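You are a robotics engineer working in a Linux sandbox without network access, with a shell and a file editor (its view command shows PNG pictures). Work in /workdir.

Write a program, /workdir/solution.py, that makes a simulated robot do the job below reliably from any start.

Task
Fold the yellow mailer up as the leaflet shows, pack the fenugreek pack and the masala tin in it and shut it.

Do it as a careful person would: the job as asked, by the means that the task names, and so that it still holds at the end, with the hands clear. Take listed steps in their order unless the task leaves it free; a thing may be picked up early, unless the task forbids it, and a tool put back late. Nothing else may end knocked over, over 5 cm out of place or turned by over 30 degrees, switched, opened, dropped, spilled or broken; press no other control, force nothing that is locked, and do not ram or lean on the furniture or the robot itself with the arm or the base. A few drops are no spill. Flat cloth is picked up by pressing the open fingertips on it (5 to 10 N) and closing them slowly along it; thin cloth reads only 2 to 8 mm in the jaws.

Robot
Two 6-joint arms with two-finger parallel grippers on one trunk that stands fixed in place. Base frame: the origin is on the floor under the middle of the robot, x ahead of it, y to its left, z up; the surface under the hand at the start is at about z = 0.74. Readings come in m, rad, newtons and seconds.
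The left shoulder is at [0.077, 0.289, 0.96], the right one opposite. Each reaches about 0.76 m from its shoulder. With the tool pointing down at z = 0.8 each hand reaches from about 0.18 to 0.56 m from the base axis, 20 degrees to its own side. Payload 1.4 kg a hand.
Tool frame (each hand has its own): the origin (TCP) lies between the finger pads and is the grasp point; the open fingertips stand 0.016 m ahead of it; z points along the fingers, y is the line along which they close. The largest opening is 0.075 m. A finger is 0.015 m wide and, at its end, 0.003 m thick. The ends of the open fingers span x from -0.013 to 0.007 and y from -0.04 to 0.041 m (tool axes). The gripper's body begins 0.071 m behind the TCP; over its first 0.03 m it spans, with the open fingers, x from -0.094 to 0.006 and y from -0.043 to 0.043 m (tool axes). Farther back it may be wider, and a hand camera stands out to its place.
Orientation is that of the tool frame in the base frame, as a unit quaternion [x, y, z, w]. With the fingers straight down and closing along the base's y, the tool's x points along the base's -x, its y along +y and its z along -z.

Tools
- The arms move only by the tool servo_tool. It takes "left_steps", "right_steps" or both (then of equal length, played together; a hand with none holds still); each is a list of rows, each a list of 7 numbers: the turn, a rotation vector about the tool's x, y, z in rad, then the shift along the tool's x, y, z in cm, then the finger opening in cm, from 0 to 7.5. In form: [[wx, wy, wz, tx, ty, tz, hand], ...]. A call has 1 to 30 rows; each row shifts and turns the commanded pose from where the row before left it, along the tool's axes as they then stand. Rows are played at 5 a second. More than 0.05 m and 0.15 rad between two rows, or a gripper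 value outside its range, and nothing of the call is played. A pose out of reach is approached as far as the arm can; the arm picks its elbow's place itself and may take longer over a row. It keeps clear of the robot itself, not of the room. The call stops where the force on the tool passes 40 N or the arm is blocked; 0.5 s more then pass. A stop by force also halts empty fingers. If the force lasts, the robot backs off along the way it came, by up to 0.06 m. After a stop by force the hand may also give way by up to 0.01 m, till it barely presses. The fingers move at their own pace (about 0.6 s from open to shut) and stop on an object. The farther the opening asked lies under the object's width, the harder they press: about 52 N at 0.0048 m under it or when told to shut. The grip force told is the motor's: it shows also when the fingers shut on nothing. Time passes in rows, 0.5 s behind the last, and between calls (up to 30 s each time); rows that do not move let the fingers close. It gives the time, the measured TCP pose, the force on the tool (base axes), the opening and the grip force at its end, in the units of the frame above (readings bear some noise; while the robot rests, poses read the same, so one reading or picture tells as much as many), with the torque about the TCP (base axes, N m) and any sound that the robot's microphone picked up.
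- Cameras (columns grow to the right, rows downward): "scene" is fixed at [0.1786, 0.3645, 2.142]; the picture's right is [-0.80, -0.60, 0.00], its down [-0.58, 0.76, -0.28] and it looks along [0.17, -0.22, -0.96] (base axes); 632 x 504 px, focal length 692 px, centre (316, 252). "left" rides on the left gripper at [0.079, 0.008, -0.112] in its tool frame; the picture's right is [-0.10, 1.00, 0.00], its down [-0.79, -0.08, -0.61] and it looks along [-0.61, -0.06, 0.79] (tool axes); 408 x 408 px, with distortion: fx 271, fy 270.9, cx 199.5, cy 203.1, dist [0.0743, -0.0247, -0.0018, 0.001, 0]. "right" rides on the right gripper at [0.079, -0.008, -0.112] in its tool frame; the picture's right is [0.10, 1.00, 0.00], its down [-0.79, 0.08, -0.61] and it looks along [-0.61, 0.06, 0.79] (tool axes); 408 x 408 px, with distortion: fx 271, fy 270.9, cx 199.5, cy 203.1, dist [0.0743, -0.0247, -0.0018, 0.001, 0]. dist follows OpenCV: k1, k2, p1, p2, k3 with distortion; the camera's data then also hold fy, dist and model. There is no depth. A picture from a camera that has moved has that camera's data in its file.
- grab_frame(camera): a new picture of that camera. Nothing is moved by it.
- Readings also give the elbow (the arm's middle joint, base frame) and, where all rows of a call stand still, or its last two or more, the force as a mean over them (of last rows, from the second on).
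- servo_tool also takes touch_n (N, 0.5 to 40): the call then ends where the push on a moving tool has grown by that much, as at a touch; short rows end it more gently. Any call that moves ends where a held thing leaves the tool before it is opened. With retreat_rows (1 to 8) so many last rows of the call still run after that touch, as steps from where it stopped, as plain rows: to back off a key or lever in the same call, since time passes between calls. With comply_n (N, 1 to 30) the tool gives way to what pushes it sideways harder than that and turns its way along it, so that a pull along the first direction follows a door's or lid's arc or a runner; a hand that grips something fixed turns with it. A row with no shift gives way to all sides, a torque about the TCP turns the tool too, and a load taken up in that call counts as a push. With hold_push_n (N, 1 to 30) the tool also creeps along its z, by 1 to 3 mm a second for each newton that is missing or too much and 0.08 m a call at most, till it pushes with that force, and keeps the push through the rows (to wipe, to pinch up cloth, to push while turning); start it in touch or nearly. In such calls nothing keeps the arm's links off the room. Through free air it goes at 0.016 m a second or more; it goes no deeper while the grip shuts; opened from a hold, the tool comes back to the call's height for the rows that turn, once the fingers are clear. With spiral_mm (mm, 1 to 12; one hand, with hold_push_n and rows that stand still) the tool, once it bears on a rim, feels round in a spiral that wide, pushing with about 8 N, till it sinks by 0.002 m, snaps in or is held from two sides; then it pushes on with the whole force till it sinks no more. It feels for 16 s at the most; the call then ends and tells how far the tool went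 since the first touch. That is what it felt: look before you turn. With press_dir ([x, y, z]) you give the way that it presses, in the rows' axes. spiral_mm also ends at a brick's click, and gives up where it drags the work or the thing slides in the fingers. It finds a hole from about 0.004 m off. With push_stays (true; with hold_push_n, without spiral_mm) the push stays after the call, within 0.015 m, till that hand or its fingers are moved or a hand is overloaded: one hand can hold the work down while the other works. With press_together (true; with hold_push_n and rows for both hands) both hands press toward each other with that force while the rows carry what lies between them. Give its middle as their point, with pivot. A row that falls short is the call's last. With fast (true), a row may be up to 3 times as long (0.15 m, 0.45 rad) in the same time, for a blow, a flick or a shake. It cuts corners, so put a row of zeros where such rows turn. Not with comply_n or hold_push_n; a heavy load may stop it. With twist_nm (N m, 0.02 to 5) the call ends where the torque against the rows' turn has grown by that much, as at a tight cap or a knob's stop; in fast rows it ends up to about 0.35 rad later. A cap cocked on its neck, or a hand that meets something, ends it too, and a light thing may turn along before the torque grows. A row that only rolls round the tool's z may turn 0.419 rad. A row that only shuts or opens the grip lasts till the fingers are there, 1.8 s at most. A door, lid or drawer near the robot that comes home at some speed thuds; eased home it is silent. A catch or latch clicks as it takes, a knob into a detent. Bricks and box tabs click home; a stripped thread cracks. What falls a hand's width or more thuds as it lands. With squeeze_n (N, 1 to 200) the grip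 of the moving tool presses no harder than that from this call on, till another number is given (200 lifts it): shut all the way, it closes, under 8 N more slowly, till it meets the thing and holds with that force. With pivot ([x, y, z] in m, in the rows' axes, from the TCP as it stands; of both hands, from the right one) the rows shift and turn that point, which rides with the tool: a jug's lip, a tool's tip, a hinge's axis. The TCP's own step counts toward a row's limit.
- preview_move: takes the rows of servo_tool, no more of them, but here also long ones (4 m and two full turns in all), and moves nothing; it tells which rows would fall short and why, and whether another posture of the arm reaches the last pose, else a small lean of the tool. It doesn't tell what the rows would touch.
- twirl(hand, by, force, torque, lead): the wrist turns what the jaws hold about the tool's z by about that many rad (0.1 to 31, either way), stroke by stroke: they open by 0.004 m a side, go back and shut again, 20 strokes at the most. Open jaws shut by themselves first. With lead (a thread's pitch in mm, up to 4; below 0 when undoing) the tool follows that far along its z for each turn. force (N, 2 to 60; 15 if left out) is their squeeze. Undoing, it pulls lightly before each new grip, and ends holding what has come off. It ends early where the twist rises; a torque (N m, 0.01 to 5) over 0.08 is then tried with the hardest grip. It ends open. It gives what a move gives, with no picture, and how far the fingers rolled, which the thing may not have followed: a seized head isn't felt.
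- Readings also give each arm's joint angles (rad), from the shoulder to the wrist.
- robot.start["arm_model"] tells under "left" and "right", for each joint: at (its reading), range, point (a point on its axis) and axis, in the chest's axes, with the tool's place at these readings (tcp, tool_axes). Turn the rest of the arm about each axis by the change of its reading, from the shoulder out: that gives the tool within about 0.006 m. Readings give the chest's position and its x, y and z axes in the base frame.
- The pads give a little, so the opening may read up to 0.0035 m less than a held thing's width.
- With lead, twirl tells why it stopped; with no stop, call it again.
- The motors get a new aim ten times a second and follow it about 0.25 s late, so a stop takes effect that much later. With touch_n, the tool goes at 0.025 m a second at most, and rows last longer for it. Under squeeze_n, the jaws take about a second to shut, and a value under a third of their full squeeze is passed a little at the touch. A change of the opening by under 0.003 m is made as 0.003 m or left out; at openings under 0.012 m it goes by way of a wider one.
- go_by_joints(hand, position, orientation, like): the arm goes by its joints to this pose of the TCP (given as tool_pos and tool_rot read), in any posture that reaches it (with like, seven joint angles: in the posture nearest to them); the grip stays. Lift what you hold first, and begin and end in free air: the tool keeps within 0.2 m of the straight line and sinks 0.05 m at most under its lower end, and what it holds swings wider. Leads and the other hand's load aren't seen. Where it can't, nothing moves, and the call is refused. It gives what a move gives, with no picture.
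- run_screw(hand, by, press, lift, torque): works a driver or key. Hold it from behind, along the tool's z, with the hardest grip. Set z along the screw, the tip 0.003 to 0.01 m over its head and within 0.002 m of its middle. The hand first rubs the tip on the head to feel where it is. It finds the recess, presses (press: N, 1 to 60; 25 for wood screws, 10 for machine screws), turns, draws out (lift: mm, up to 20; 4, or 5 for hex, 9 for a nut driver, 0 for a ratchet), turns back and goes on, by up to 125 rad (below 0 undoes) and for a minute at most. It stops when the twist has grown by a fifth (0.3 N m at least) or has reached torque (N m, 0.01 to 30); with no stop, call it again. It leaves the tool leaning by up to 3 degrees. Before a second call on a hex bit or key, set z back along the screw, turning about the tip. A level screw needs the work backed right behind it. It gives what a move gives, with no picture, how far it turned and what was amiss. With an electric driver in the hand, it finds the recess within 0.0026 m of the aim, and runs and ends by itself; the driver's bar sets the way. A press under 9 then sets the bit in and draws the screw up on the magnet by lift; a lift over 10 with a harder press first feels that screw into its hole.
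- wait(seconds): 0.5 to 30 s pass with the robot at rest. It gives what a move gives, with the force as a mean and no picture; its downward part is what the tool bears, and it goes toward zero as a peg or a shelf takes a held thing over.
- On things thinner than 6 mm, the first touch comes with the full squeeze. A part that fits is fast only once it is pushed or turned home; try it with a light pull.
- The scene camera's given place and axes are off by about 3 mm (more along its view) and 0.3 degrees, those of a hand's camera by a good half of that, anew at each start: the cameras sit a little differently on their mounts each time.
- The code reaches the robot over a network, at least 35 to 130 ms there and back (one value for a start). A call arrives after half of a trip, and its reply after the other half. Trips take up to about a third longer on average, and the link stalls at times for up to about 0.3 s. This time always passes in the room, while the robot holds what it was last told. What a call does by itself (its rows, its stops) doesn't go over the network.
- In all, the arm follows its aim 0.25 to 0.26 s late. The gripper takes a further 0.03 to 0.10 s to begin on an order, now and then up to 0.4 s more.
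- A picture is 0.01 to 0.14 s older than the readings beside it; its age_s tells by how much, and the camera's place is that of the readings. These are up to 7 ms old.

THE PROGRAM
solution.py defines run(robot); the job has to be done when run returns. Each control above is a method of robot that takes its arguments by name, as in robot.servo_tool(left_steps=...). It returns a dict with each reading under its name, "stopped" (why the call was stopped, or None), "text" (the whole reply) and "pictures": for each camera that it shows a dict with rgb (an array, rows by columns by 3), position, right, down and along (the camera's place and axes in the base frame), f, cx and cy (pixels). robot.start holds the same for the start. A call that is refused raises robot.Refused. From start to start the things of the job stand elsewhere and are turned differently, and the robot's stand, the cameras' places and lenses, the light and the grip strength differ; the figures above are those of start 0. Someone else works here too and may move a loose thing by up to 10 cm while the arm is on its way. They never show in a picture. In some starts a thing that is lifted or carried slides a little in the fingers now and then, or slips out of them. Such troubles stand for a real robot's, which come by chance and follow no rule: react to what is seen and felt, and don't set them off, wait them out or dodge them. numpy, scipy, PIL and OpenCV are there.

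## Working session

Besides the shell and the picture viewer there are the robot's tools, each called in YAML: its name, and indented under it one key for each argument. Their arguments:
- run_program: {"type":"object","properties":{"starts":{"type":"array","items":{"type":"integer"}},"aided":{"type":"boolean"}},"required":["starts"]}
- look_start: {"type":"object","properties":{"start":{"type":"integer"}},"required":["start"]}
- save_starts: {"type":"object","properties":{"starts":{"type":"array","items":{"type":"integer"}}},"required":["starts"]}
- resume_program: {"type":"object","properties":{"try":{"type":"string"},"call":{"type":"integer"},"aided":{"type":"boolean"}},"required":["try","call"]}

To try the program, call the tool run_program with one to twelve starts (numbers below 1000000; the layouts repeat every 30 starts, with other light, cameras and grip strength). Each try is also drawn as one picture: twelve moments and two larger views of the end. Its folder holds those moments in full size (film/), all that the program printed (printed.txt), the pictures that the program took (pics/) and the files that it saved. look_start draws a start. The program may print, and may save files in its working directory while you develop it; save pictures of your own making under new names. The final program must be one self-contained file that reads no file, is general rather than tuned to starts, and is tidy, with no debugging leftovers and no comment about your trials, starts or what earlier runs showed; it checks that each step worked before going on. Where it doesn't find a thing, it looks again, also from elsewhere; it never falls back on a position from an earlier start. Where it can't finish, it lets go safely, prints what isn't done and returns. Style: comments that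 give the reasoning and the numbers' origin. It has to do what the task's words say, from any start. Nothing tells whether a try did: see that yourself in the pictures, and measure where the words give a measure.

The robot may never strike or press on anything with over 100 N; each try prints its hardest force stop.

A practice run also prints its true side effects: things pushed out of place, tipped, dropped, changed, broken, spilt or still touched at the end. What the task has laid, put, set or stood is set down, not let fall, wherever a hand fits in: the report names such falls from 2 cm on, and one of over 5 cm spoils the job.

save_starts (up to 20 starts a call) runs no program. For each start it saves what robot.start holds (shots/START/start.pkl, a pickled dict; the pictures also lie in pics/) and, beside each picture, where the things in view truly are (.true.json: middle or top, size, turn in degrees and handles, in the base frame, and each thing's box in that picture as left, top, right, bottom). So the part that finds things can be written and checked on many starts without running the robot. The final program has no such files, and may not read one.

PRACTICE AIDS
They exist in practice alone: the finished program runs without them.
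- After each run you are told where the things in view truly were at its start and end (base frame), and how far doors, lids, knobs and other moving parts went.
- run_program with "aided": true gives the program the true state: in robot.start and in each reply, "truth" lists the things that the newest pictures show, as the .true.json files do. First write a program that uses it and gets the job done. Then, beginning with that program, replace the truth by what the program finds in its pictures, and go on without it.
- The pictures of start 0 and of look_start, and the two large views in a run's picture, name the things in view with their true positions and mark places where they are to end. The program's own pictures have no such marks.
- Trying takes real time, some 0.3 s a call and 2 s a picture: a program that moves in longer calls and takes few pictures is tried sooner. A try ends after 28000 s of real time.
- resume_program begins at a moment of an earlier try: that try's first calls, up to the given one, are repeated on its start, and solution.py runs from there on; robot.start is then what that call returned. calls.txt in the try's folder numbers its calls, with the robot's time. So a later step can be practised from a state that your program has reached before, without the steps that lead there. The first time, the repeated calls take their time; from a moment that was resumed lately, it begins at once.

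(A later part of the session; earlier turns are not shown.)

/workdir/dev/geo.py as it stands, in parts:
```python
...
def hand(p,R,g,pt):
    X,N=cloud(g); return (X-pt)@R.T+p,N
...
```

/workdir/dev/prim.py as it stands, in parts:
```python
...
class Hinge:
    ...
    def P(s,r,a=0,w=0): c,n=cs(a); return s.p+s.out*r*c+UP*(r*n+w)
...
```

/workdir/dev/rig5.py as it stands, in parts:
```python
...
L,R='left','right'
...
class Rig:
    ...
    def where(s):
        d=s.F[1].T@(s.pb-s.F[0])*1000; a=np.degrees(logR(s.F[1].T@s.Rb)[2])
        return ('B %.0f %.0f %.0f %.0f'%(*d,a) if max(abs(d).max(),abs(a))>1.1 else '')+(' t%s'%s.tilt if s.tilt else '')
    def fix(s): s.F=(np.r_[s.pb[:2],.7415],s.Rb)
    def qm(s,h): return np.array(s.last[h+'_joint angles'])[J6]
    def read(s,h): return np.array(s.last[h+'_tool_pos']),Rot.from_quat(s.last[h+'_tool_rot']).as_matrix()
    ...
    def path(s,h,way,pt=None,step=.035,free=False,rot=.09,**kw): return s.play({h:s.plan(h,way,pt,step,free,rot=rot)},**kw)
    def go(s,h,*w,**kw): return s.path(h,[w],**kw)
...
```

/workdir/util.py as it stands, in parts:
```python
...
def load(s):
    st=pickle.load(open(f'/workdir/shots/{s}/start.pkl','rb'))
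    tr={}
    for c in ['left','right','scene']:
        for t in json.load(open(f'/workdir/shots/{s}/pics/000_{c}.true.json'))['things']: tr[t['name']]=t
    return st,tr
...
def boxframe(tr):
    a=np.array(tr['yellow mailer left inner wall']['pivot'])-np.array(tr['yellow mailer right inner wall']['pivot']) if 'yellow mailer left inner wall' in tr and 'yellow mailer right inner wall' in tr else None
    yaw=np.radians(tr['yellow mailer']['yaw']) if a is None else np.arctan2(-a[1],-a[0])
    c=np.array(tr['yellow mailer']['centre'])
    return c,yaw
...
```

View /workdir/v/a.png

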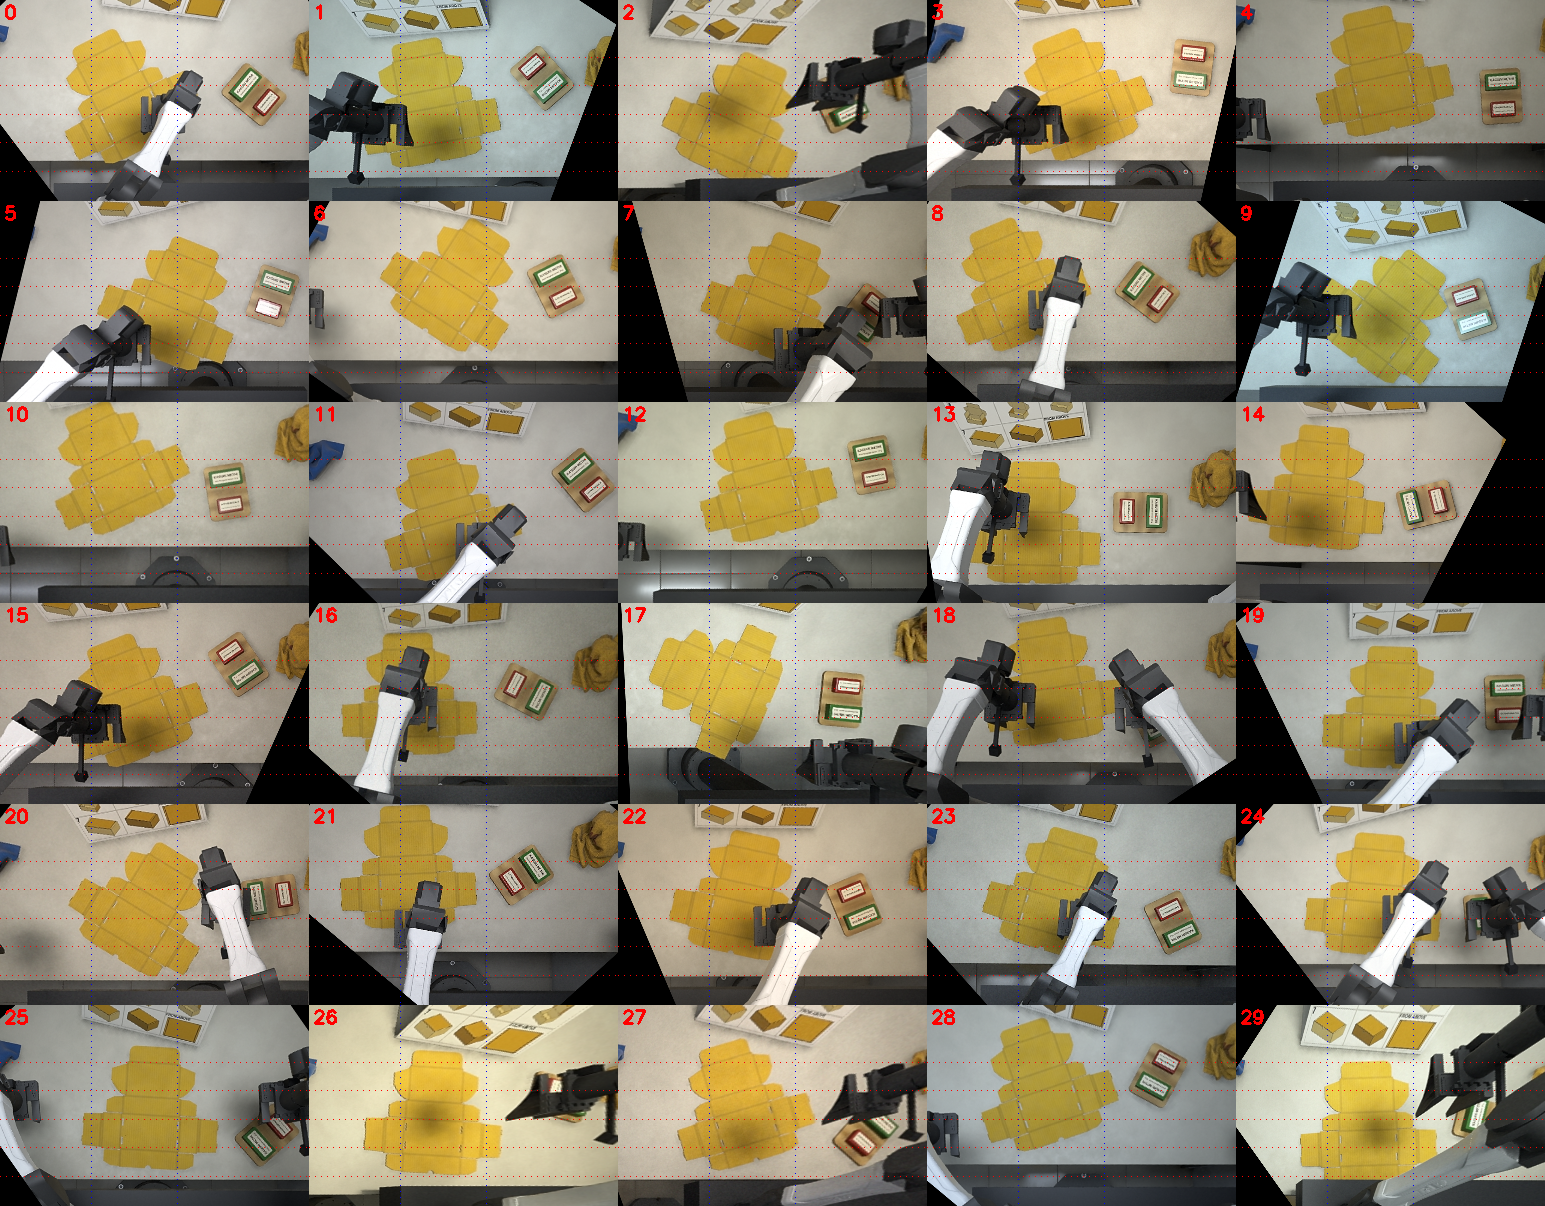

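```bash
cd /workdir/runs; for r in 027 028 029 030; do echo "== $r"; sed -n '/^def main/,$p' ${r}_start19/solution.py | cut -c1-220; done | head -70; cat 027_start19/out.txt | cut -c1-170 | head -20
```

```text
== 027
def main(robot):
    g=Rig(robot,'/workdir/runs/026_start19/a.pkl'); H=(75,32,-5)
    o=(0,12,7)
    g.path(L,[(153,195,10,o),(153,195,-1.5,o),(153,195,-1.5,o,None,(0,0,-3))],OUTER,step=.01)
    g.go(L,146,195,-1.5,o,None,(-5,0,-2),step=.004)
    g.go(L,146,195,5,o,None,(-4.5,0,1),step=.003)
    for a in(7,13,20,27,35):
        v,w=arc(61.5,133,a); g.go(L,145,v,w+8,(0,12+a/3,7),None,(-4,0,1.5),step=.004)
    g.shot('scene')
    g.go(L,165,v,w+8,(0,23,7)); g.shot('scene')
    g.save('b')
    o=(0,15,45)
    g.path(L,[(200,v,w+30,(0,15,20),0)],quiet=True)
    g.path(R,[(5,46,12,H),(20,-15,12,H),(20,-15,1.5,H)],quiet=True); g.go(R,16,-12,1.5,H,0,(0,0,-16))
    g.path(L,[(165,196,12,o),(124,196,5,o)],TIP)
    g.path(L,[(124,*arc(61.5,135,a),o) for a in range(10,61,10)],step=.012); g.shot('scene')
    g.path(L,[(124,*arc(61.5,135,a),o) for a in range(70,111,10)],step=.012); g.shot('scene')
    g.save('c')
    g.path(R,[(20,-15,10,H),(120,-60,25,H),(220,-80,60,H)])
    for a in(120,130,140,147):
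        g.go(L,124,*arc(61.5,135,a),o,step=.008)
    g.shot('scene')
    g.path(L,[(124,*arc(61.5,135,a),o) for a in range(140,69,-10)],step=.02)
    g.go(L,200,*arc(61.5,135,70),o); g.shot('scene')
    g.save('d')
== 028
def main(robot):
    g=Rig(robot,'/workdir/runs/026_start19/a.pkl'); H=(75,32,-5); H1=(50,30,0)
    g.path(R,[(5,46,15,H),(40,110,15,H1),(40,110,1.5,H1)],quiet=True); g.go(R,38,112,1.5,H1,0,(0,0,-14))
    o=(0,12,7)
    g.path(L,[(153,200,10,o),(153,200,-1.5,o),(153,200,-1.5,o,None,(0,0,-3))],OUTER,step=.01)
    g.go(L,146,200,-1.5,o,None,(-6,0,-2),step=.004)
    g.go(L,146,200,3,o,None,(-6,0,1),step=.003)
    for a,N,Z in((15,5.5,1),(25,4,.5),(35,3,.5),(45,2.5,.3)):
        u,w=arc(92,54,a); g.go(L,u,200,w-1.5,o,None,(-N,0,Z),step=.003)
    g.go(L,160,200,w,o); g.shot('scene')
    g.save('b')
    o=(0,15,45)
    g.path(L,[(200,200,w+30,(0,15,20),0)],quiet=True)
    g.path(R,[(38,112,12,H1),(20,-15,12,H),(20,-15,1.5,H)],quiet=True); g.go(R,16,-12,1.5,H,0,(0,0,-16))
    g.path(L,[(165,196,12,o),(155,196,1,o),(132,196,1,o)],TIP,step=.01)
    g.path(L,[(120,196,6,o)],step=.005)
    for a in(10,20,40,60): g.go(L,115,*arc(61.5,135,a),o,step=.012)
    g.shot('scene')
    g.path(L,[(115,*arc(61.5,135,a),o) for a in range(70,111,10)],step=.012); g.shot('scene')
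    g.save('c')
    g.path(R,[(20,-15,10,H),(120,-60,25,H),(220,-80,60,H)])
    for a in(120,130,140,147):
        g.go(L,115,*arc(61.5,135,a),o,step=.008)
    g.shot('scene')
    g.path(L,[(115,*arc(61.5,135,a),o) for a in range(140,69,-10)],step=.02)
    g.go(L,200,*arc(61.5,135,70),o); g.shot('scene')
    g.save('d')
== 029
def main(robot):
    g=Rig(robot,'/workdir/runs/026_start19/a.pkl'); H=(75,32,-5); H1=(50,30,0)
    g.path(R,[(5,46,15,H),(40,110,15,H1),(40,110,1.5,H1)],quiet=True); g.go(R,38,112,1.5,H1,0,(0,0,-14))
    for N,t in((6.5,7),(9,7),(9,14)):
        o=(0,12,t)
        g.path(L,[(153,200,10,o),(153,200,-1.5,o),(153,200,-1.5,o,None,(0,0,-3))],OUTER,step=.01,quiet=True)
        g.go(L,144,200,-1.5,o,None,(-N,0,-2),step=.004)
        for a in(5,15,25,35,45):
            u,w=arc(90,54,a); T=min(2.2,a/5); c,s=arc(0,1,a); g.go(L,u,200,w,o,None,(-N*c-T*s,0,-N*s+T*c),step=.003)
        g.go(L,160,200,w,o)
        if g.ang.get('LLW',99)>8: break
    g.save('b')
    o=(0,15,45)
    g.path(L,[(200,200,w+30,(0,15,20),0)],quiet=True)
    g.path(R,[(38,112,1.5,H1),(38,112,12,H1),(20,-15,12,H),(20,-15,1.5,H)],quiet=True); g.go(R,16,-12,1.5,H,0,(0,0,-16))
11 l 151 191 -3.4 r -1 0 -0 F -2 -2 7 w75 |  
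12 l 140 193 -2.0 r -1 -1 -0 F -6 -5 -0 w75 |  
13 l 141 194 2.6 r -1 -1 -0 F -3 -3 -2 w75 |  LLW=4
14 l 140 192 18.7 r -0 -1 -0 F -3 6 -2 w75 |  BW=4 LLW=10 L=1.5
15 l 118 193 38.9 r 1 -3 -1 F 2 5 -1 w75 |  LLW=0.4
16 l 119 189 52.5 r 1 -3 -1 F 0 5 -1 w75 |  LLW=0.4
17 l 119 183 68.8 r 1 -4 -2 F 1 5 -0 w75 |  LLW=0.4
18 l 120 175 85.4 r 1 -4 -2 F 1 5 -0 w75 |  LLW=0.4
19 pic 0 scene  LLW=0.4
20 l 169 169 82.2 r -1 0 0 F -0 -1 -0 w75 |  LLW=0.4
21 pic 1 scene  LLW=0.4
CHECKPOINT b call 21
24 r 23 -18 -0.2 r -1 -1 -0 F 3 -1 20 w0 | B -3 -1 -0 0 LLW=0.4
25 l 125 194 0.4 r -1 1 0 F -1 5 -2 w0 | B -2 -1 -0 -1 
26 l 125 127 111.3 r -1 1 -0 F -2 3 -0 w0 | B -2 -1 -0 -1 
27 pic 2 scene  
28 l 125 14 125.0 r -0 0 -0 F -1 4 -1 w0 | B -2 -1 -0 -1 
29 pic 3 scene  
CHECKPOINT c call 29
30 r 219 -79 62.5 r 0 0 -0 F -2 1 -1 w0 | B -2 -1 -0 -1 
```

```bash
mkdir -p /workdir/src && cd /workdir/src && cat > a_geometry.py <<'EOF'
import cv2
import numpy as np
from scipy.spatial import cKDTree
from scipy.spatial.transform import Rotation

LEFT, RIGHT = 'left', 'right'
SIDES = (LEFT, RIGHT)
X, Y, Z = np.eye(3)
TABLE = 740.0
HALF = 1.5


# ---------------------------------------------------------------- frames
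def unit(v):
    v = np.asarray(v, float)
    return v / np.maximum(np.linalg.norm(v, axis=-1, keepdims=True), 1e-12)


def cos(degrees):
    return np.cos(np.radians(degrees))


def sin(degrees):
    return np.sin(np.radians(degrees))


def frame(axes=np.eye(3), origin=(0, 0, 0)):
    axes, origin = np.asarray(axes, float), np.asarray(origin, float)
    pose = np.zeros(np.broadcast_shapes(axes.shape[:-2], origin.shape[:-1]) + (4, 4))
    pose[..., :3, :3], pose[..., :3, 3], pose[..., 3, 3] = axes, origin, 1
    return pose


def shift(by):
    return frame(origin=by)


def spin(axis, radians):
    """Rotation matrices about one unit axis."""
    k = np.cross(np.eye(3), axis)
    a = np.asarray(radians, float)[..., None, None]
    return np.eye(3) + np.sin(a) * k + (1 - np.cos(a)) * (k @ k)


def turn(axis, degrees, about=(0, 0, 0)):
    return shift(about) @ frame(spin(axis, np.radians(degrees))) @ shift(-np.asarray(about, float))


def from_rotvec(v):
    return spin(unit(v), np.linalg.norm(v))


def to_rotvec(axes):
    return Rotation.from_matrix(axes).as_rotvec()


def moved(pose, points):
    points = np.asarray(points, float)
    if points.ndim == 1:
        return pose[..., :3, :3] @ points + pose[..., :3, 3]
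    return points @ np.swapaxes(pose[..., :3, :3], -1, -2) + pose[..., None, :3, 3]


def inverse(pose):
    back = np.swapaxes(pose[..., :3, :3], -1, -2)
    return frame(back, -(back @ pose[..., :3, 3:])[..., 0])


def lying(x, y, yaw):
    """Frame of something that lies on the table, at the middle of the card's thickness."""
    x, y, yaw = np.broadcast_arrays(x, y, yaw)
    return frame(spin(Z, np.radians(yaw)), np.stack([x, y, np.full(x.shape, TABLE + HALF)], -1))


def place_of(pose):
    return np.array([pose[0, 3], pose[1, 3], np.degrees(np.arctan2(pose[1, 0], pose[0, 0]))])


# ---------------------------------------------------------------- the arms
ROOT = {LEFT: np.array([60., 300, 960]), RIGHT: np.array([60., -300, 960])}
LINKS = np.array([(20, 0, 0), (0, 0, 264), (-60, 0, 245), (0, 0, 74.)])
WRIST = np.array([-44, 0, -166.3])
LOW = np.array([-2.58, -1.536, 0.35, -1.536, -1.536, -2.06])
HIGH = np.array([2.58, 2.06, 3.054, 1.536, 1.536, 2.06])


def joints_of(side, reading):
    q, sign = reading[side + '_joint angles'], 1 if side == RIGHT else -1
    return np.array([sign * q[0], q[1], q[3], q[4], sign * (q[5] - np.pi / 2), sign * q[6]])


def forward(side, q):
    """Tool pose and the four points shoulder, elbow, forearm's end, wrist."""
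    heading = spin(Z, q[..., 0])
    points = [ROOT[side] + heading @ LINKS[0]]
    for i in (1, 2, 3):
        axes = heading @ spin(Y, q[..., 1:i + 1].sum(-1))
        points.append(points[-1] + axes @ LINKS[i])
    axes = axes @ spin(X, q[..., 4]) @ spin(Z, q[..., 5])
    return frame(axes, points[-1] - axes @ WRIST), np.stack(points, -2)


def backward(side, pose):
    """Joint angles for tool poses, and how far (rad) they stay inside the joints' ranges."""
    x, y, z = np.moveaxis(moved(pose, WRIST) - ROOT[side], -1, 0)
    heading = np.arctan2(y, x)
    m = spin(Z, -heading) @ pose[..., :3, :3]
    dip = np.arctan2(m[..., 0, 2], m[..., 2, 2]) % (2 * np.pi)
    out, up = np.hypot(x, y) - LINKS[0, 0] - LINKS[3, 2] * np.sin(dip), z - LINKS[3, 2] * np.cos(dip)
    upper, fore = np.linalg.norm(LINKS[1:3], axis=1)
    bend = np.arccos(np.clip((out ** 2 + up ** 2 - upper ** 2 - fore ** 2) / (2 * upper * fore), -1, 1))
    shoulder = np.arctan2(out, up) - np.arctan2(fore * np.sin(bend), upper + fore * np.cos(bend))
    elbow = bend - np.arctan2(LINKS[2, 0], LINKS[2, 2])
    q = np.stack([heading, shoulder, elbow, dip - shoulder - elbow, -np.arcsin(np.clip(m[..., 1, 2], -1, 1)),
                  np.arctan2(m[..., 1, 0], m[..., 1, 1])], -1)
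    return q, np.minimum(q - LOW, HIGH - q).min(-1)


def levers(side, q, point):
    """Motion (m per rad) of a point of the tool for each joint."""
    pose, at = forward(side, q)
    heading = spin(Z, q[0])
    axes = [Z] + [heading[:, 1]] * 3 + [(heading @ spin(Y, q[1:4].sum()))[:, 0], pose[:3, 2]]
    return np.cross(axes, moved(pose, point) - np.vstack([ROOT[side], at, at[3]])) / 1000


# ---------------------------------------------------------------- the hand's shape
TIP = np.array([2., 0, 16])
FINGER = np.array([(-60, -80, 24), (-43, -46, 17), (-19, -30, 7.5), (4, -13, 3.5), (16, -2, 3.)])
FINGER_BACK = 7.0
BLOCKS = np.array([[(-94, -45, -101), (8, 45, -60)], [(68, -24, -136), (100, 24, -104)],
                   [(-14, -8, -130), (70, 8, -115)], [(-76, -32, -198), (-12, 32, -100)]], float)


def lattice(low, high, step):
    axes = [np.linspace(a, b, int(np.ceil((b - a) / step)) + 1) for a, b in zip(low, high)]
    return np.stack(np.meshgrid(*axes), -1).reshape(-1, len(axes))


CORNERS = np.vstack([lattice(a, b, 999) for a, b in BLOCKS])
BULK = np.vstack([lattice(a, b, 34) for a, b in BLOCKS])


def finger_points(opening):
    return np.array([(x, s * (opening / 2 + y), z) for s in (1, -1) for z, edge, thick in FINGER
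                     for x in (edge, FINGER_BACK) for y in (0, thick)])


def finger_gap(points, opening):
    """Distance of points (tool axes) from the fingers, never overrated."""
    x, y, z = np.moveaxis(points, -1, 0)
    out = abs(y) - opening / 2
    edge, thick = np.interp(z, FINGER[:, 0], FINGER[:, 1]), np.interp(z, FINGER[:, 0], FINGER[:, 2])
    return np.maximum.reduce([z - FINGER[-1, 0], FINGER[0, 0] - z, x - FINGER_BACK, 0.75 * (edge - x),
                              -out, out - thick])


def body_gap(points):
    x, y, z = np.moveaxis(points, -1, 0)
    return np.minimum.reduce([np.maximum(np.maximum(abs(x - c[0]) - h[0], abs(y - c[1]) - h[1]), abs(z - c[2]) - h[2])
                              for c, h in zip(BLOCKS.mean(1), (BLOCKS[:, 1] - BLOCKS[:, 0]) / 2)])


def bones(points):
    """Points along upper arm, forearm and wrist."""
    t = np.linspace(0, 1, 6)[:, None]
    return np.concatenate([points[..., i:i + 1, :] * (1 - t) + points[..., i + 1:i + 2, :] * t for i in range(3)], -2)


def trunk_gap(pose):
    """Room between the hand and the zone in front of the trunk where the robot refuses to go."""
    at = moved(pose, CORNERS)
    return (at[..., 0] - np.interp(at[..., 2], (890, 1030), (160, 105))).min(-1)


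# ---------------------------------------------------------------- the blank
def mirrored(half):
    return half + [(-u, v) for u, v in half[::-1]]


def blank():
    """name: (parent, point on the crease, direction away from the crease, outline)."""
    panels = {'floor': (None, None, None, mirrored([(103.2, -61.5), (103.2, 61.5)])),
              'front wall': ('floor', (0, -61.5), (0, -1), mirrored([(100, -61.5), (100, -124.5)])),
              'back wall': ('floor', (0, 61.5), (0, 1), mirrored([(100, 61.5), (100, 125)])),
              'lid': ('back wall', (0, 125), (0, 1), mirrored([(92, 125), (92, 243)])),
              'flap': ('lid', (0, 243), (0, 1), mirrored([(87, 243), (87, 280), (81, 294), (67, 300)]))}
    ear = [(100, 66), (153, 66), (157, 70), (157, 106), (133, 119), (100, 122)]
    for side, s in ((LEFT, -1), (RIGHT, 1)):
        for name, parent, outline in (
                ('front ear', 'front wall', [(u, -v) for u, v in ear]),
                ('back ear', 'back wall', ear),
                ('outer wall', 'floor', [(103.2, -61.5), (166.3, -61.5), (166.3, 61.5), (103.2, 61.5)]),
                ('wall top', side + ' outer wall', [(166.3, -58.5), (173, -58.5), (173, 58.5), (166.3, 58.5)]),
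                ('inner wall', side + ' wall top', [(173, -58.5), (235, -56), (235, 56), (173, 58.5)]),
                ('wing', 'lid', [(92, 125), (110, 135), (130, 156), (146, 180), (146, 217), (92, 236)])):
            panels[side + ' ' + name] = (parent, (s * outline[0][0], 0), (s, 0), [(s * u, v) for u, v in outline])
    return panels


def anticlockwise(outline):
    p = np.array(outline, float)
    q = np.roll(p, -1, 0)
    return p if (p[:, 0] * q[:, 1] - p[:, 1] * q[:, 0]).sum() > 0 else p[::-1]


PANELS = blank()
NAMES = list(PANELS)
INDEX = {name: i for i, name in enumerate(NAMES)}
OUTLINE = {name: anticlockwise(panel[3]) for name, panel in PANELS.items()}
OUTWARD = {name: unit(np.roll(p, -1, 0) - p)[:, ::-1] * (1, -1) for name, p in OUTLINE.items()}


def flat(p):
    p = np.asarray(p, float)
    return np.concatenate([p, np.zeros(p.shape[:-1] + (1,))], -1)


def crease(name):
    """A point on a panel's crease, the direction away from it and the axis it folds up about."""
    point, out = flat(PANELS[name][1]), flat(PANELS[name][2])
    return point, out, np.cross(out, Z)


def outside(name, p):
    """How far points of the flat blank lie outside a panel (below 0: inside)."""
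    return (p[..., :2] @ OUTWARD[name].T - (OUTWARD[name] * OUTLINE[name]).sum(1)).max(-1)


def folded(angles):
    """Every panel's frame in the floor's."""
    poses = [np.eye(4)]
    for name in NAMES[1:]:
        point, _, axis = crease(name)
        poses.append(poses[INDEX[PANELS[name][0]]] @ turn(axis, angles.get(name, 0), point))
    return np.array(poses)


def rim(outline, step):
    """Points along an outline and its outward normals there."""
    points, normals = [], []
    for a, b in zip(outline, np.roll(outline, -1, 0)):
        count = int(np.ceil(np.linalg.norm(b - a) / step))
        points += [a + (b - a) * (i + 0.5) / count for i in range(count)]
        normals += [unit(b - a)[::-1] * (1, -1)] * count
    return flat(points), flat(normals)


def dots(name):
    inner = lattice(OUTLINE[name].min(0), OUTLINE[name].max(0), 15)
    return np.vstack([flat(OUTLINE[name]), rim(OUTLINE[name], 8)[0], flat(inner[outside(name, inner) < -5])])


DOTS = np.vstack([dots(name) for name in NAMES])
DOT_PANEL = np.concatenate([np.full(len(dots(name)), i) for i, name in enumerate(NAMES)])


def carried(poses, panels, points):
    return (poses[panels, :3, :3] @ points[..., None])[..., 0] + poses[panels, :3, 3]


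def cloud(angles):
    return carried(folded(angles), DOT_PANEL, DOTS)


EOF
cat > /tmp/t.py <<'EOF'
import sys; sys.path[:0]=['/workdir/src','/workdir']
from a_geometry import *
from util import load
for s in (0,3,19):
    st,_=load(s)
    for h in SIDES:
        q=joints_of(h,st); T,P=forward(h,q); R=Rotation.from_quat(st[h+'_tool_rot']).as_matrix()
        print((T[:3,3]-np.array(st[h+'_tool_pos'])*1000).round(2),np.degrees(to_rotvec(T[:3,:3]@R.T)).round(2),abs(backward(h,T)[0]-q).max(),(P[1]-np.array(st[h+'_elbow'])*1000).round(1))
q=q+[.2,0,0,0,.5,.3]; print(abs(backward(h,forward(h,q)[0])[0]-q).max(), abs(levers(h,q,TIP)*1000-[(moved(forward(h,q+d*1e-6)[0],TIP)-moved(forward(h,q)[0],TIP))/1e-6 for d in np.eye(6)]).max())
print(len(DOTS),len(BULK),st[h+'_joint angles'])
EOF
python3 /tmp/t.py
```

```text
[-0.03  0.13  0.18] [-0.03 -0.03 -0.  ] 2.220446049250313e-16 [ 0.  -0.2 -0.4]
[-0.22  0.18  0.07] [-0.01 -0.07  0.  ] 1.5543122344752192e-15 [ 0.2 -0.2 -0.3]
[ 0.33  0.13 -0.27] [-0.03 -0.03  0.11] 2.7755575615628914e-16 [ 0.4  0.5 -0.1]
[ 0.09 -0.3  -0.2 ] [-0.03 -0.    0.  ] 8.881784197001252e-16 [ 0.7 -0.7  0. ]
[ 0.19  0.32 -0.31] [-0.02  0.04  0.11] 6.661338147750939e-16 [ 0.2  0.5 -0.1]
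[-0.01 -0.13 -0.1 ] [-0.02 -0.12  0.06] 6.661338147750939e-16 [0.4 0.4 0.3]
6.661338147750939e-16 0.00013652765539973188
1386 112 [0.215, 0.143, 0.0, 1.614, 1.384, 1.559, 0.208]
```

```bash
cd /workdir/src && cat > b_ways.py <<'EOF'
# ---------------------------------------------------------------- ways of using a hand on the box
class Ways:
    """Alternatives for one hand.  Each is a few key poses in the floor's frame, one for each stage; a stage is
    (angles of the creases, jaw opening, panels that the fingers may touch)."""

    def __init__(self, options, stages):
        self.stages = stages
        poses = np.array([o[0] for o in options])
        room = np.min(moved(poses, CORNERS)[..., 2], axis=(1, 2)) - 6
        for i, (angles, opening, touching) in enumerate(stages):
            live = np.flatnonzero(room > 1)
            points = cloud(angles)
            raised = points[:, 2] > 2
            free = ~np.isin(DOT_PANEL[raised], [INDEX[name] for name in touching])
            for part in np.array_split(live, len(live) // 100 + 1):
                local = moved(inverse(poses[part, i]), points[raised]).astype(np.float32)
                gap = np.minimum(body_gap(local).min(-1, initial=99) - 3,
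                                 finger_gap(local[:, free], opening).min(-1, initial=99))
                room[part] = np.minimum(room[part], gap - HALF)
        keep = np.flatnonzero(room > 1)
        self.poses, self.room = poses[keep], room[keep]
        self.merit = np.minimum(self.room, 12) / 12 - np.array([options[i][1] for i in keep])
        self.details = [options[i][2] for i in keep]

    def ranked(self, side, box, spare):
        """(score, index, joints) of the ways that this arm can follow with the box there, best first."""
        poses = box @ self.poses
        q, margin = backward(side, poses)
        margin = np.minimum(margin, 0.08 + trunk_gap(poses) / 120).min(-1, initial=9)
        smooth = abs(np.diff(q, axis=1)).max((1, 2), initial=0) < 1.7
        score = self.merit + np.minimum(margin, 0.35) / 0.35
        return [(score[i], i, q[i]) for i in np.argsort(-score) if margin[i] > spare and smooth[i]]


def pointing(along, across, tip):
    """Tool pose with the fingers along one direction, closing along another, the fingertip at a point."""
    return frame(np.array([np.cross(across, along), across, along]).T, tip) @ shift(-TIP)


def upright(heading, lean, toward, tip):
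    """Fingers down with the camera toward heading, then the wrist leaned toward some direction."""
    tilt = spin(np.array([-sin(toward), cos(toward), 0]), np.radians(lean))
    return pointing(tilt @ -Z, tilt @ (sin(heading), -cos(heading), 0), tip)


def blend(a, b, part):
    return {name: a.get(name, 0) * (1 - part) + b.get(name, 0) * part for name in {*a, *b}}


def between(path, part):
    """The creases' angles some part of the way along a list of states."""
    i = min(int(part * (len(path) - 1)), len(path) - 2)
    return blend(path[i], path[i + 1], part * (len(path) - 1) - i)


class Bite:
    """Open jaws across a crease that lies flat: the inner fingertip pins the card at the crease, the outer one
    bears on the free edge, and tilting the hand about the inner one levers the panel up."""

    def __init__(self, name, along, camera, lean, width, risen):
        point, self.out, axis = crease(name)
        self.point, self.camera, self.lean = point + axis * along, axis * camera, lean
        self.edge = width * cos(risen)
        self.inset = np.clip(68 - self.edge, -3, 20)
        self.inward = -np.sign(self.pose(0, 0)[:3, 1] @ self.out)

    def pose(self, tilt, height, opening=75, inset=None):
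        up = Z * cos(tilt) - self.out * sin(tilt)
        along = -up * cos(self.lean) - self.camera * sin(self.lean)
        across = np.cross(along, self.camera * cos(self.lean) - up * sin(self.lean))
        inner = self.point - self.out * (self.inset if inset is None else inset) + Z * height
        return pointing(along, across, inner + across * np.sign(across @ self.out) * opening / 2)


def bite_ways(name, angles, places, width, touching):
    risen, options = angles.get(name, 0), []
    for along in places:
        for camera in (1, -1):
            for lean in (-22, -11, 0, 12, 24, 34):
                bite = Bite(name, along, camera, lean, width, risen)
                shut = bite.edge + bite.inset
                poses = [bite.pose(-2, 1), bite.pose(20, 2, shut), bite.pose(42, 2, shut)]
                options.append((poses, abs(lean - 12) / 60, bite))
    return Ways(options, [(angles, 75, touching)] + [({**angles, name: risen + more}, shut, touching)
                                                     for more in (20, 42)])


def grasps(name, depth):
    """Tool poses on the flat blank that pinch a panel about depth deep, across any stretch of its free edge."""
    for angle in range(0, 360, 15):
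        along = np.array([cos(angle), sin(angle), 0])
        for point, normal in zip(*rim(OUTLINE[name], 16)):
            tip = point + along * depth
            before = point - np.outer((3, 12, 25), along)
            if normal @ along < -0.7 and outside(name, tip) < -12 and \
                    all((outside(other, before) > 1).all() for other in NAMES):
                for across in (Z, -Z):
                    yield pointing(along, across, tip), 0.5 * (1 + normal @ along)


def pinch_ways(name, path, entry=None, also=(), extra=None):
    """Pinch a panel and carry it through a list of states.  With entry, the open jaws come in as they would for that
    state, and shutting them bends the panel there from the first state."""
    i = INDEX[name]
    start = entry or path[0]
    parts = np.linspace(0, 1, 5)
    states = [between([start] + path[1:], part) for part in parts]
    frames = np.array([folded(state)[i] for state in states])
    first = folded(path[0])[i]
    options = []
    for grasp, cost in grasps(name, 22):
        near = frames[0] @ grasp
        near[:3, 3] += moved(first @ grasp, TIP - 10 * Z) - moved(near, TIP - 10 * Z)
        poses = [near @ shift(-40 * Z), near, *(frames @ grasp)]
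        options.append((poses, cost + (extra(grasp) if extra else 0), grasp))
    return Ways(options, [(path[0], 44, also)] * 2 + [(state, 3, (name, *also)) for state in states])


def hold_ways(states, spots):
    """One shut hand presses the blank on the table, at one of these (u, v, cost)."""
    options = []
    for u, v, cost in spots:
        for heading in range(0, 360, 45):
            for lean, toward in [(0, 0)] + [(a, b) for a in (18, 33, 46) for b in (0, -35, -90, -145, 180)]:
                pose = upright(heading, lean, toward, (u, v, HALF))
                options.append(([pose] * len(states), cost + lean / 150, None))
    return Ways(options, [(state, 0, ()) for state in states])


def rod_pose(shape, angle):
    """The shut fingers behind a wing, with the back wall at this angle."""
    s, lean, toward, heading = shape
    behind = 3 + 26 * max(cos(angle), 0)
    tip = moved(folded({'back wall': angle})[INDEX['lid']], (s * 120, 198, -behind))
    return upright(heading, lean, toward, np.maximum(tip, (-999, -999, 6)))


def rod_ways(angles, goal):
    options, start = [], angles['back wall']
    steps = np.linspace(start, goal, 5)
    for s in (1, -1):
        for lean in (38, 48):
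            for ahead in (-10, 5, 20, 35):
                for heading in (-120, -90, -60):
                    shape = (s, lean, -ahead if s > 0 else 180 + ahead, heading)
                    poses = [rod_pose(shape, a) for a in steps]
                    options.append(([shift((s * 45, 0, 0)) @ poses[0]] + poses, abs(heading + 90) / 150, shape))
    wings = ('left wing', 'right wing')
    return Ways(options, [(angles, 0, ())] + [({**angles, 'back wall': a}, 0, wings) for a in steps])


def arms_gap(side, q, other_q):
    """Room between two arms, for all their postures.  The robot refuses to bring its links' axes within 125 mm."""
    pose, points = forward(side, q)
    other_pose, other_points = forward(other(side), other_q)
    links = np.linalg.norm(bones(points)[..., None, :] - bones(other_points), axis=-1).min((-1, -2)) - 112
    local = moved(inverse(pose), moved(other_pose, np.vstack([BULK, finger_points(0), finger_points(60)])))
    hands = np.minimum(body_gap(local), finger_gap(local, 0)).min(-1) - 10
    return np.minimum(links, hands)


def other(side):
    return LEFT if side == RIGHT else RIGHT


def choose(box, work, hold=None, spare=0.08, allowed=None):
    """Best (score, side, way of working, way of holding) with the box there, or None."""
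    best = None
    for side in SIDES:
        workers = work.ranked(side, box, spare)
        holders = hold.ranked(other(side), box, spare) if hold and workers else []
        for score, i, q in workers[:12]:
            if allowed and not allowed(side, q):
                continue
            j = None
            if hold:
                if not holders:
                    break
                gaps = arms_gap(other(side), np.array([h[2][0] for h in holders[:150]])[:, None], q) \
                    if False else np.min([arms_gap(other(side), np.array([h[2][0] for h in holders[:150]]), at) for at in q], 0)
                total = np.array([h[0] for h in holders[:150]]) + np.minimum(gaps, 40) / 40 - 99 * (gaps < 13)
                score, j = score + total.max() - 3, holders[total.argmax()][1]
            if score > -50 and (best is None or score > best[0]):
                best = (score, side, i, j)
    return best


EOF
python3 - <<'EOF'
import re
s=open('/workdir/src/b_ways.py').read()
s=s.replace("""                gaps = arms_gap(other(side), np.array([h[2][0] for h in holders[:150]])[:, None], q) \\
                    if False else np.min([arms_gap(other(side), np.array([h[2][0] for h in holders[:150]]), at) for at in q], 0)
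""","""                held = np.array([h[2][0] for h in holders[:150]])
                gaps = np.min([arms_gap(other(side), held, at) for at in q], 0)
""")
open('/workdir/src/b_ways.py','w').write(s)
EOF
cat > /workdir/dev/feas.py <<'EOF'
import sys,time
exec(open('/workdir/src/a_geometry.py').read()+open('/workdir/src/b_ways.py').read())
np.set_printoptions(precision=1,suppress=True,linewidth=170)
def fmap(title,work,hold=None,yaws=(-105,-90,-70),xs=(330,365,400),ys=(0,80,160,240,320)):
    t=time.time(); o=[]
    for x in xs:
        o.append('  '.join(''.join((lambda b:'.' if b is None else (str.upper if b[0]>1.2 else str.lower)(b[1][0]))(choose(lying(x,y,yaw),work,hold)) for y in ys) for yaw in yaws))
    print('%-22s n=%d/%s room %.0f'%(title,len(work.room),hold and len(hold.room),work.room.max(initial=-9)),' | '.join(o),'%.1fs'%((time.time()-t)/len(xs)/len(ys)/len(yaws)),flush=True)
FLOOR=[(u,v,0) for u in(-80,-40,0,40,80) for v in(-30,25)]
WALLS=[(u,v,.5) for u in(-135,135) for v in(-25,20)]
if __name__=='__main__':
    print('blocks: x 330|365|400; groups: yaw -105 -90 -70; chars: y 0..320')
    A={}; FW='front wall'; BW='back wall'
    fmap('FW bite',bite_ways(FW,A,(-60,-35,35,60),63,(FW,)))
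    fmap('FW twist',pinch_ways(FW,[{FW:39},{FW:135}],{FW:70}))
    A={FW:79}; T=(BW,'left back ear','right back ear')
    for a in(0,14,25): fmap('BW bite %d'%a,bite_ways(BW,{**A,BW:a},(-111,111),59.5,T))
    fmap('rod 1',rod_ways({**A,BW:20},100),hold_ways([{**A,BW:a} for a in(20,70,100)],FLOOR))
    fmap('rod 2',rod_ways({**A,BW:40},140),hold_ways([{**A,BW:a} for a in(40,90,115,140)],FLOOR+WALLS))
    A[BW]=79
    for n in('left front ear','right front ear','left back ear','right back ear'):
        t=time.time(); P=[dict(A),{**A,n:135}]; w=pinch_ways(n,P); h=hold_ways([between(P,p) for p in(0,.5,1)],FLOOR); print('%.1f'%(time.time()-t),end=' '); fmap(n,w,h); A[n]=78
EOF
cd /workdir/dev; time python3 feas.py
```

```text
blocks: x 330|365|400; groups: yaw -105 -90 -70; chars: y 0..320
FW bite                n=48/None room 45 RRLLL  LLLLL  LLLLL | RRRLL  LLLLL  LLLLL | RRRRL  LLLLL  LLLLL 0.0s
FW twist               n=104/None room 12 lll..  .....  ..... | RRrll  LLRRl  LLLLl | RRRRl  LRR..  LLLL. 0.0s
BW bite 0              n=24/None room 6 LLLRL  LLRLL  LRLLL | LLLLL  LLLLL  LLLLL | LLRLL  LLLLL  LLLLL 0.0s
BW bite 14             n=2/None room 2 lllll  rllll  rrrll | lllll  rllll  rrlll | lllll  rllll  rllll 0.0s
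BW bite 25             n=2/None room 2 lllll  rllll  rrrll | lllll  rllll  rrlll | lllll  rllll  rllll 0.0s
rod 1                  n=46/51 room 18 LLLRR  LLLRR  LLLLL | LLRRR  LLLR.  LLLLL | RRRRR  LLRR.  LLLLL 0.1s
rod 2                  n=48/14 room 18 rrrrr  llrrr  lll.. | rrrrr  lllrl  rllll | rrrrr  lllr.  lllll 0.1s
0.2 left front ear         n=9/149 room 13 lllll  .llll  ..... | lLLLl  lLLLL  ...ll | LLLLL  lLLLL  ..lLl 0.1s
0.2 right front ear        n=9/111 room 13 .....  .....  rrr.. | .....  r....  rrr.. | .....  r....  rrr.. 0.1s
0.2 left back ear          n=0/116 room -9 .....  .....  ..... | .....  .....  ..... | .....  .....  ..... 0.0s
0.2 right back ear         n=0/111 room -9 .....  .....  ..... | .....  .....  ..... | .....  .....  ..... 0.0s
real	0m16.667s
user	0m16.432s
sys	0m0.159s
```

```bash
cd /workdir/dev; cat >> feas.py <<'EOF'
def why(options,stages,top=6):
    rows=[]
    for poses,c,d in options:
        r=[];o=[]
        for P,(ang,op,tch) in zip(poses,stages):
            pts=cloud(ang); k=pts[:,2]>2; loc=moved(inverse(P),pts[k]); pn=DOT_PANEL[k]; fr=~np.isin(pn,[INDEX[n] for n in tch])
            b=body_gap(loc)-4.5; f=np.where(fr,finger_gap(loc,op)-1.5,99); t=moved(P,CORNERS)[:,2].min()-6
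            m=min(b.min(),f.min(),t); r.append(m); sh=lambda n:''.join(w[0] for w in n.split())
            o.append('%.0f'%m+('' if m>8 else 'T' if m==t else 'b:'+sh(NAMES[pn[b.argmin()]]) if m==b.min() else 'f:'+sh(NAMES[pn[f.argmin()]])))
        rows.append((min(r),o,d))
    for m,o,d in sorted(rows,key=lambda r:-r[0])[:top]:
        print('  ',*o,*( (moved(d,TIP)[:2].round(),'dir %.0f'%np.degrees(np.arctan2(d[1,2],d[0,2])),'cam %.0f'%np.degrees(np.arctan2(d[1,0],d[0,0]))) if isinstance(d,np.ndarray) else (d,)))
def spy():
    f=Ways.__init__
    def init(self,options,stages): self.raw=(options,stages); f(self,options,stages)
    Ways.__init__=init
spy()
EOF
python3 - <<'EOF'
import sys; sys.path.insert(0,'/workdir/dev')
from feas import *
FW='front wall'; BW='back wall'; A={FW:79,BW:79}
for n in('right front ear','right back ear'):
    P=[dict(A),{**A,n:135}]; w=pinch_ways(n,P); print(n,len(w.raw[0])); why(*w.raw,14)
    if len(w.room):
      for side in SIDES:
        q,m=backward(side,lying(365,80,-90)@w.poses); print(side,m.min(1).round(2),trunk_gap(lying(365,80,-90)@w.poses).min(1)); print(q[0,[1,-1]].round(2))
EOF
```

```text
right front ear 56
   20 20 32 33 17 17 13 [139. -94.] dir 90 cam 180
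   20 20 29 29 29 23 10 [145. -94.] dir 75 cam 165
   20 20 21 21 21 17 7f:fw [128. -98.] dir 90 cam 180
   20 20 13 13 13 11 5f:fw [133. -94.] dir 105 cam 15
   20 20 19 19 19 15 5f:fw [133. -98.] dir 75 cam 165
   20 20 13 13 13 12 5f:fw [122. -98.] dir 105 cam -165
   20 20 22 22 7b:rw 5b:rw 13 [133. -94.] dir 105 cam -165
   20 19 15 15 15 11 4f:fw [ 138. -100.] dir 60 cam 150
   20 20 10 10 10 7f:fw 2f:fw [116. -98.] dir 90 cam 180
   20 20 4f:fw 4f:fw 4f:fw 3f:fw 0f:fw [122. -98.] dir 105 cam 15
   20 20 8 8 8 6f:fw 0f:fw [122. -99.] dir 75 cam 165
   20 20 10 10 -0b:rw 0b:rw 4f:fw [ 116. -100.] dir 120 cam -150
   20 20 6f:fw 6f:fw 6f:fw 4f:fw -0f:fw [139. -94.] dir 90 cam -0
   20 20 6f:fw 6f:fw 6f:fw 4f:fw -1f:fw [ 128. -101.] dir 60 cam 150
left [ 0.2  0.3  0.4  0.4  0.5  0.5  0.2  0.1 -1. ] [-2.1 11.7 23.5 30.5 40.8 51.9 69.3 68.8 59.6]
[[-1.   0.5  2.1  0.   0.1  0.6]
 [-1.   0.6  1.8  0.8 -0.7 -1.9]]
right [-0.7 -0.5 -0.5 -0.3 -0.3 -0.3 -0.2 -0.1 -0.9] [-2.1 11.7 23.5 30.5 40.8 51.9 69.3 68.8 59.6]
[[ 1.   0.6  1.8  1.1  0.4  2.7]
 [ 0.9  0.4  2.3 -0.2  0.2  0.1]]
right back ear 46
   20 3b:rw 3b:rw 7b:rw 9 4b:f -7b:l [140.  90.] dir -120 cam 150
   20 6b:rw 6b:rw 6b:f 2b:f -2b:f -9b:f [128.  97.] dir -120 cam 150
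   20 -7b:rw -7b:rw -0b:rw 12 4b:fw -10b:fw [120. 105.] dir -150 cam -60
   20 10 10 14 -8b:rfe -12b:fw -1b:fw [123. 100.] dir -135 cam 135
   20 3T 3T 21 -4b:rfe -14b:fw -9b:fw [135.  94.] dir -135 cam 135
   -15b:f -14b:f -14b:f -13b:f -6b:f -5b:l -7b:l [122.  98.] dir -105 cam 165
   13 -0b:f -0b:f -2b:f -7b:f -11b:f -16b:f [116. 100.] dir -120 cam 150
   20 -0b:rw -0b:rw 7b:rw 19 10 -16b:fw [132.  98.] dir -150 cam -60
   20 -6T -6T 13 -6b:rfe -16b:fw -16b:fw [141.  84.] dir -135 cam 135
   15 -18b:rw -18b:rw -12b:rw 2b:rw 13 -5b:l [141.  84.] dir -135 cam -45
   12 -8T -8T 9 22 11 -18b:fw [138.  89.] dir -150 cam -60
   -19b:f -17b:rw -17b:rw -11b:rw -11b:rw -10b:rw -11b:rw [139.  94.] dir -90 cam 180
   -10b:f -18b:f -18b:f -20b:f -15b:f -10b:f -8b:rw [133.  94.] dir -105 cam 165
   17 -21b:rw -21b:rw -15b:rw -1b:rw 5b:l -13b:l [135.  94.] dir -135 cam -45
```

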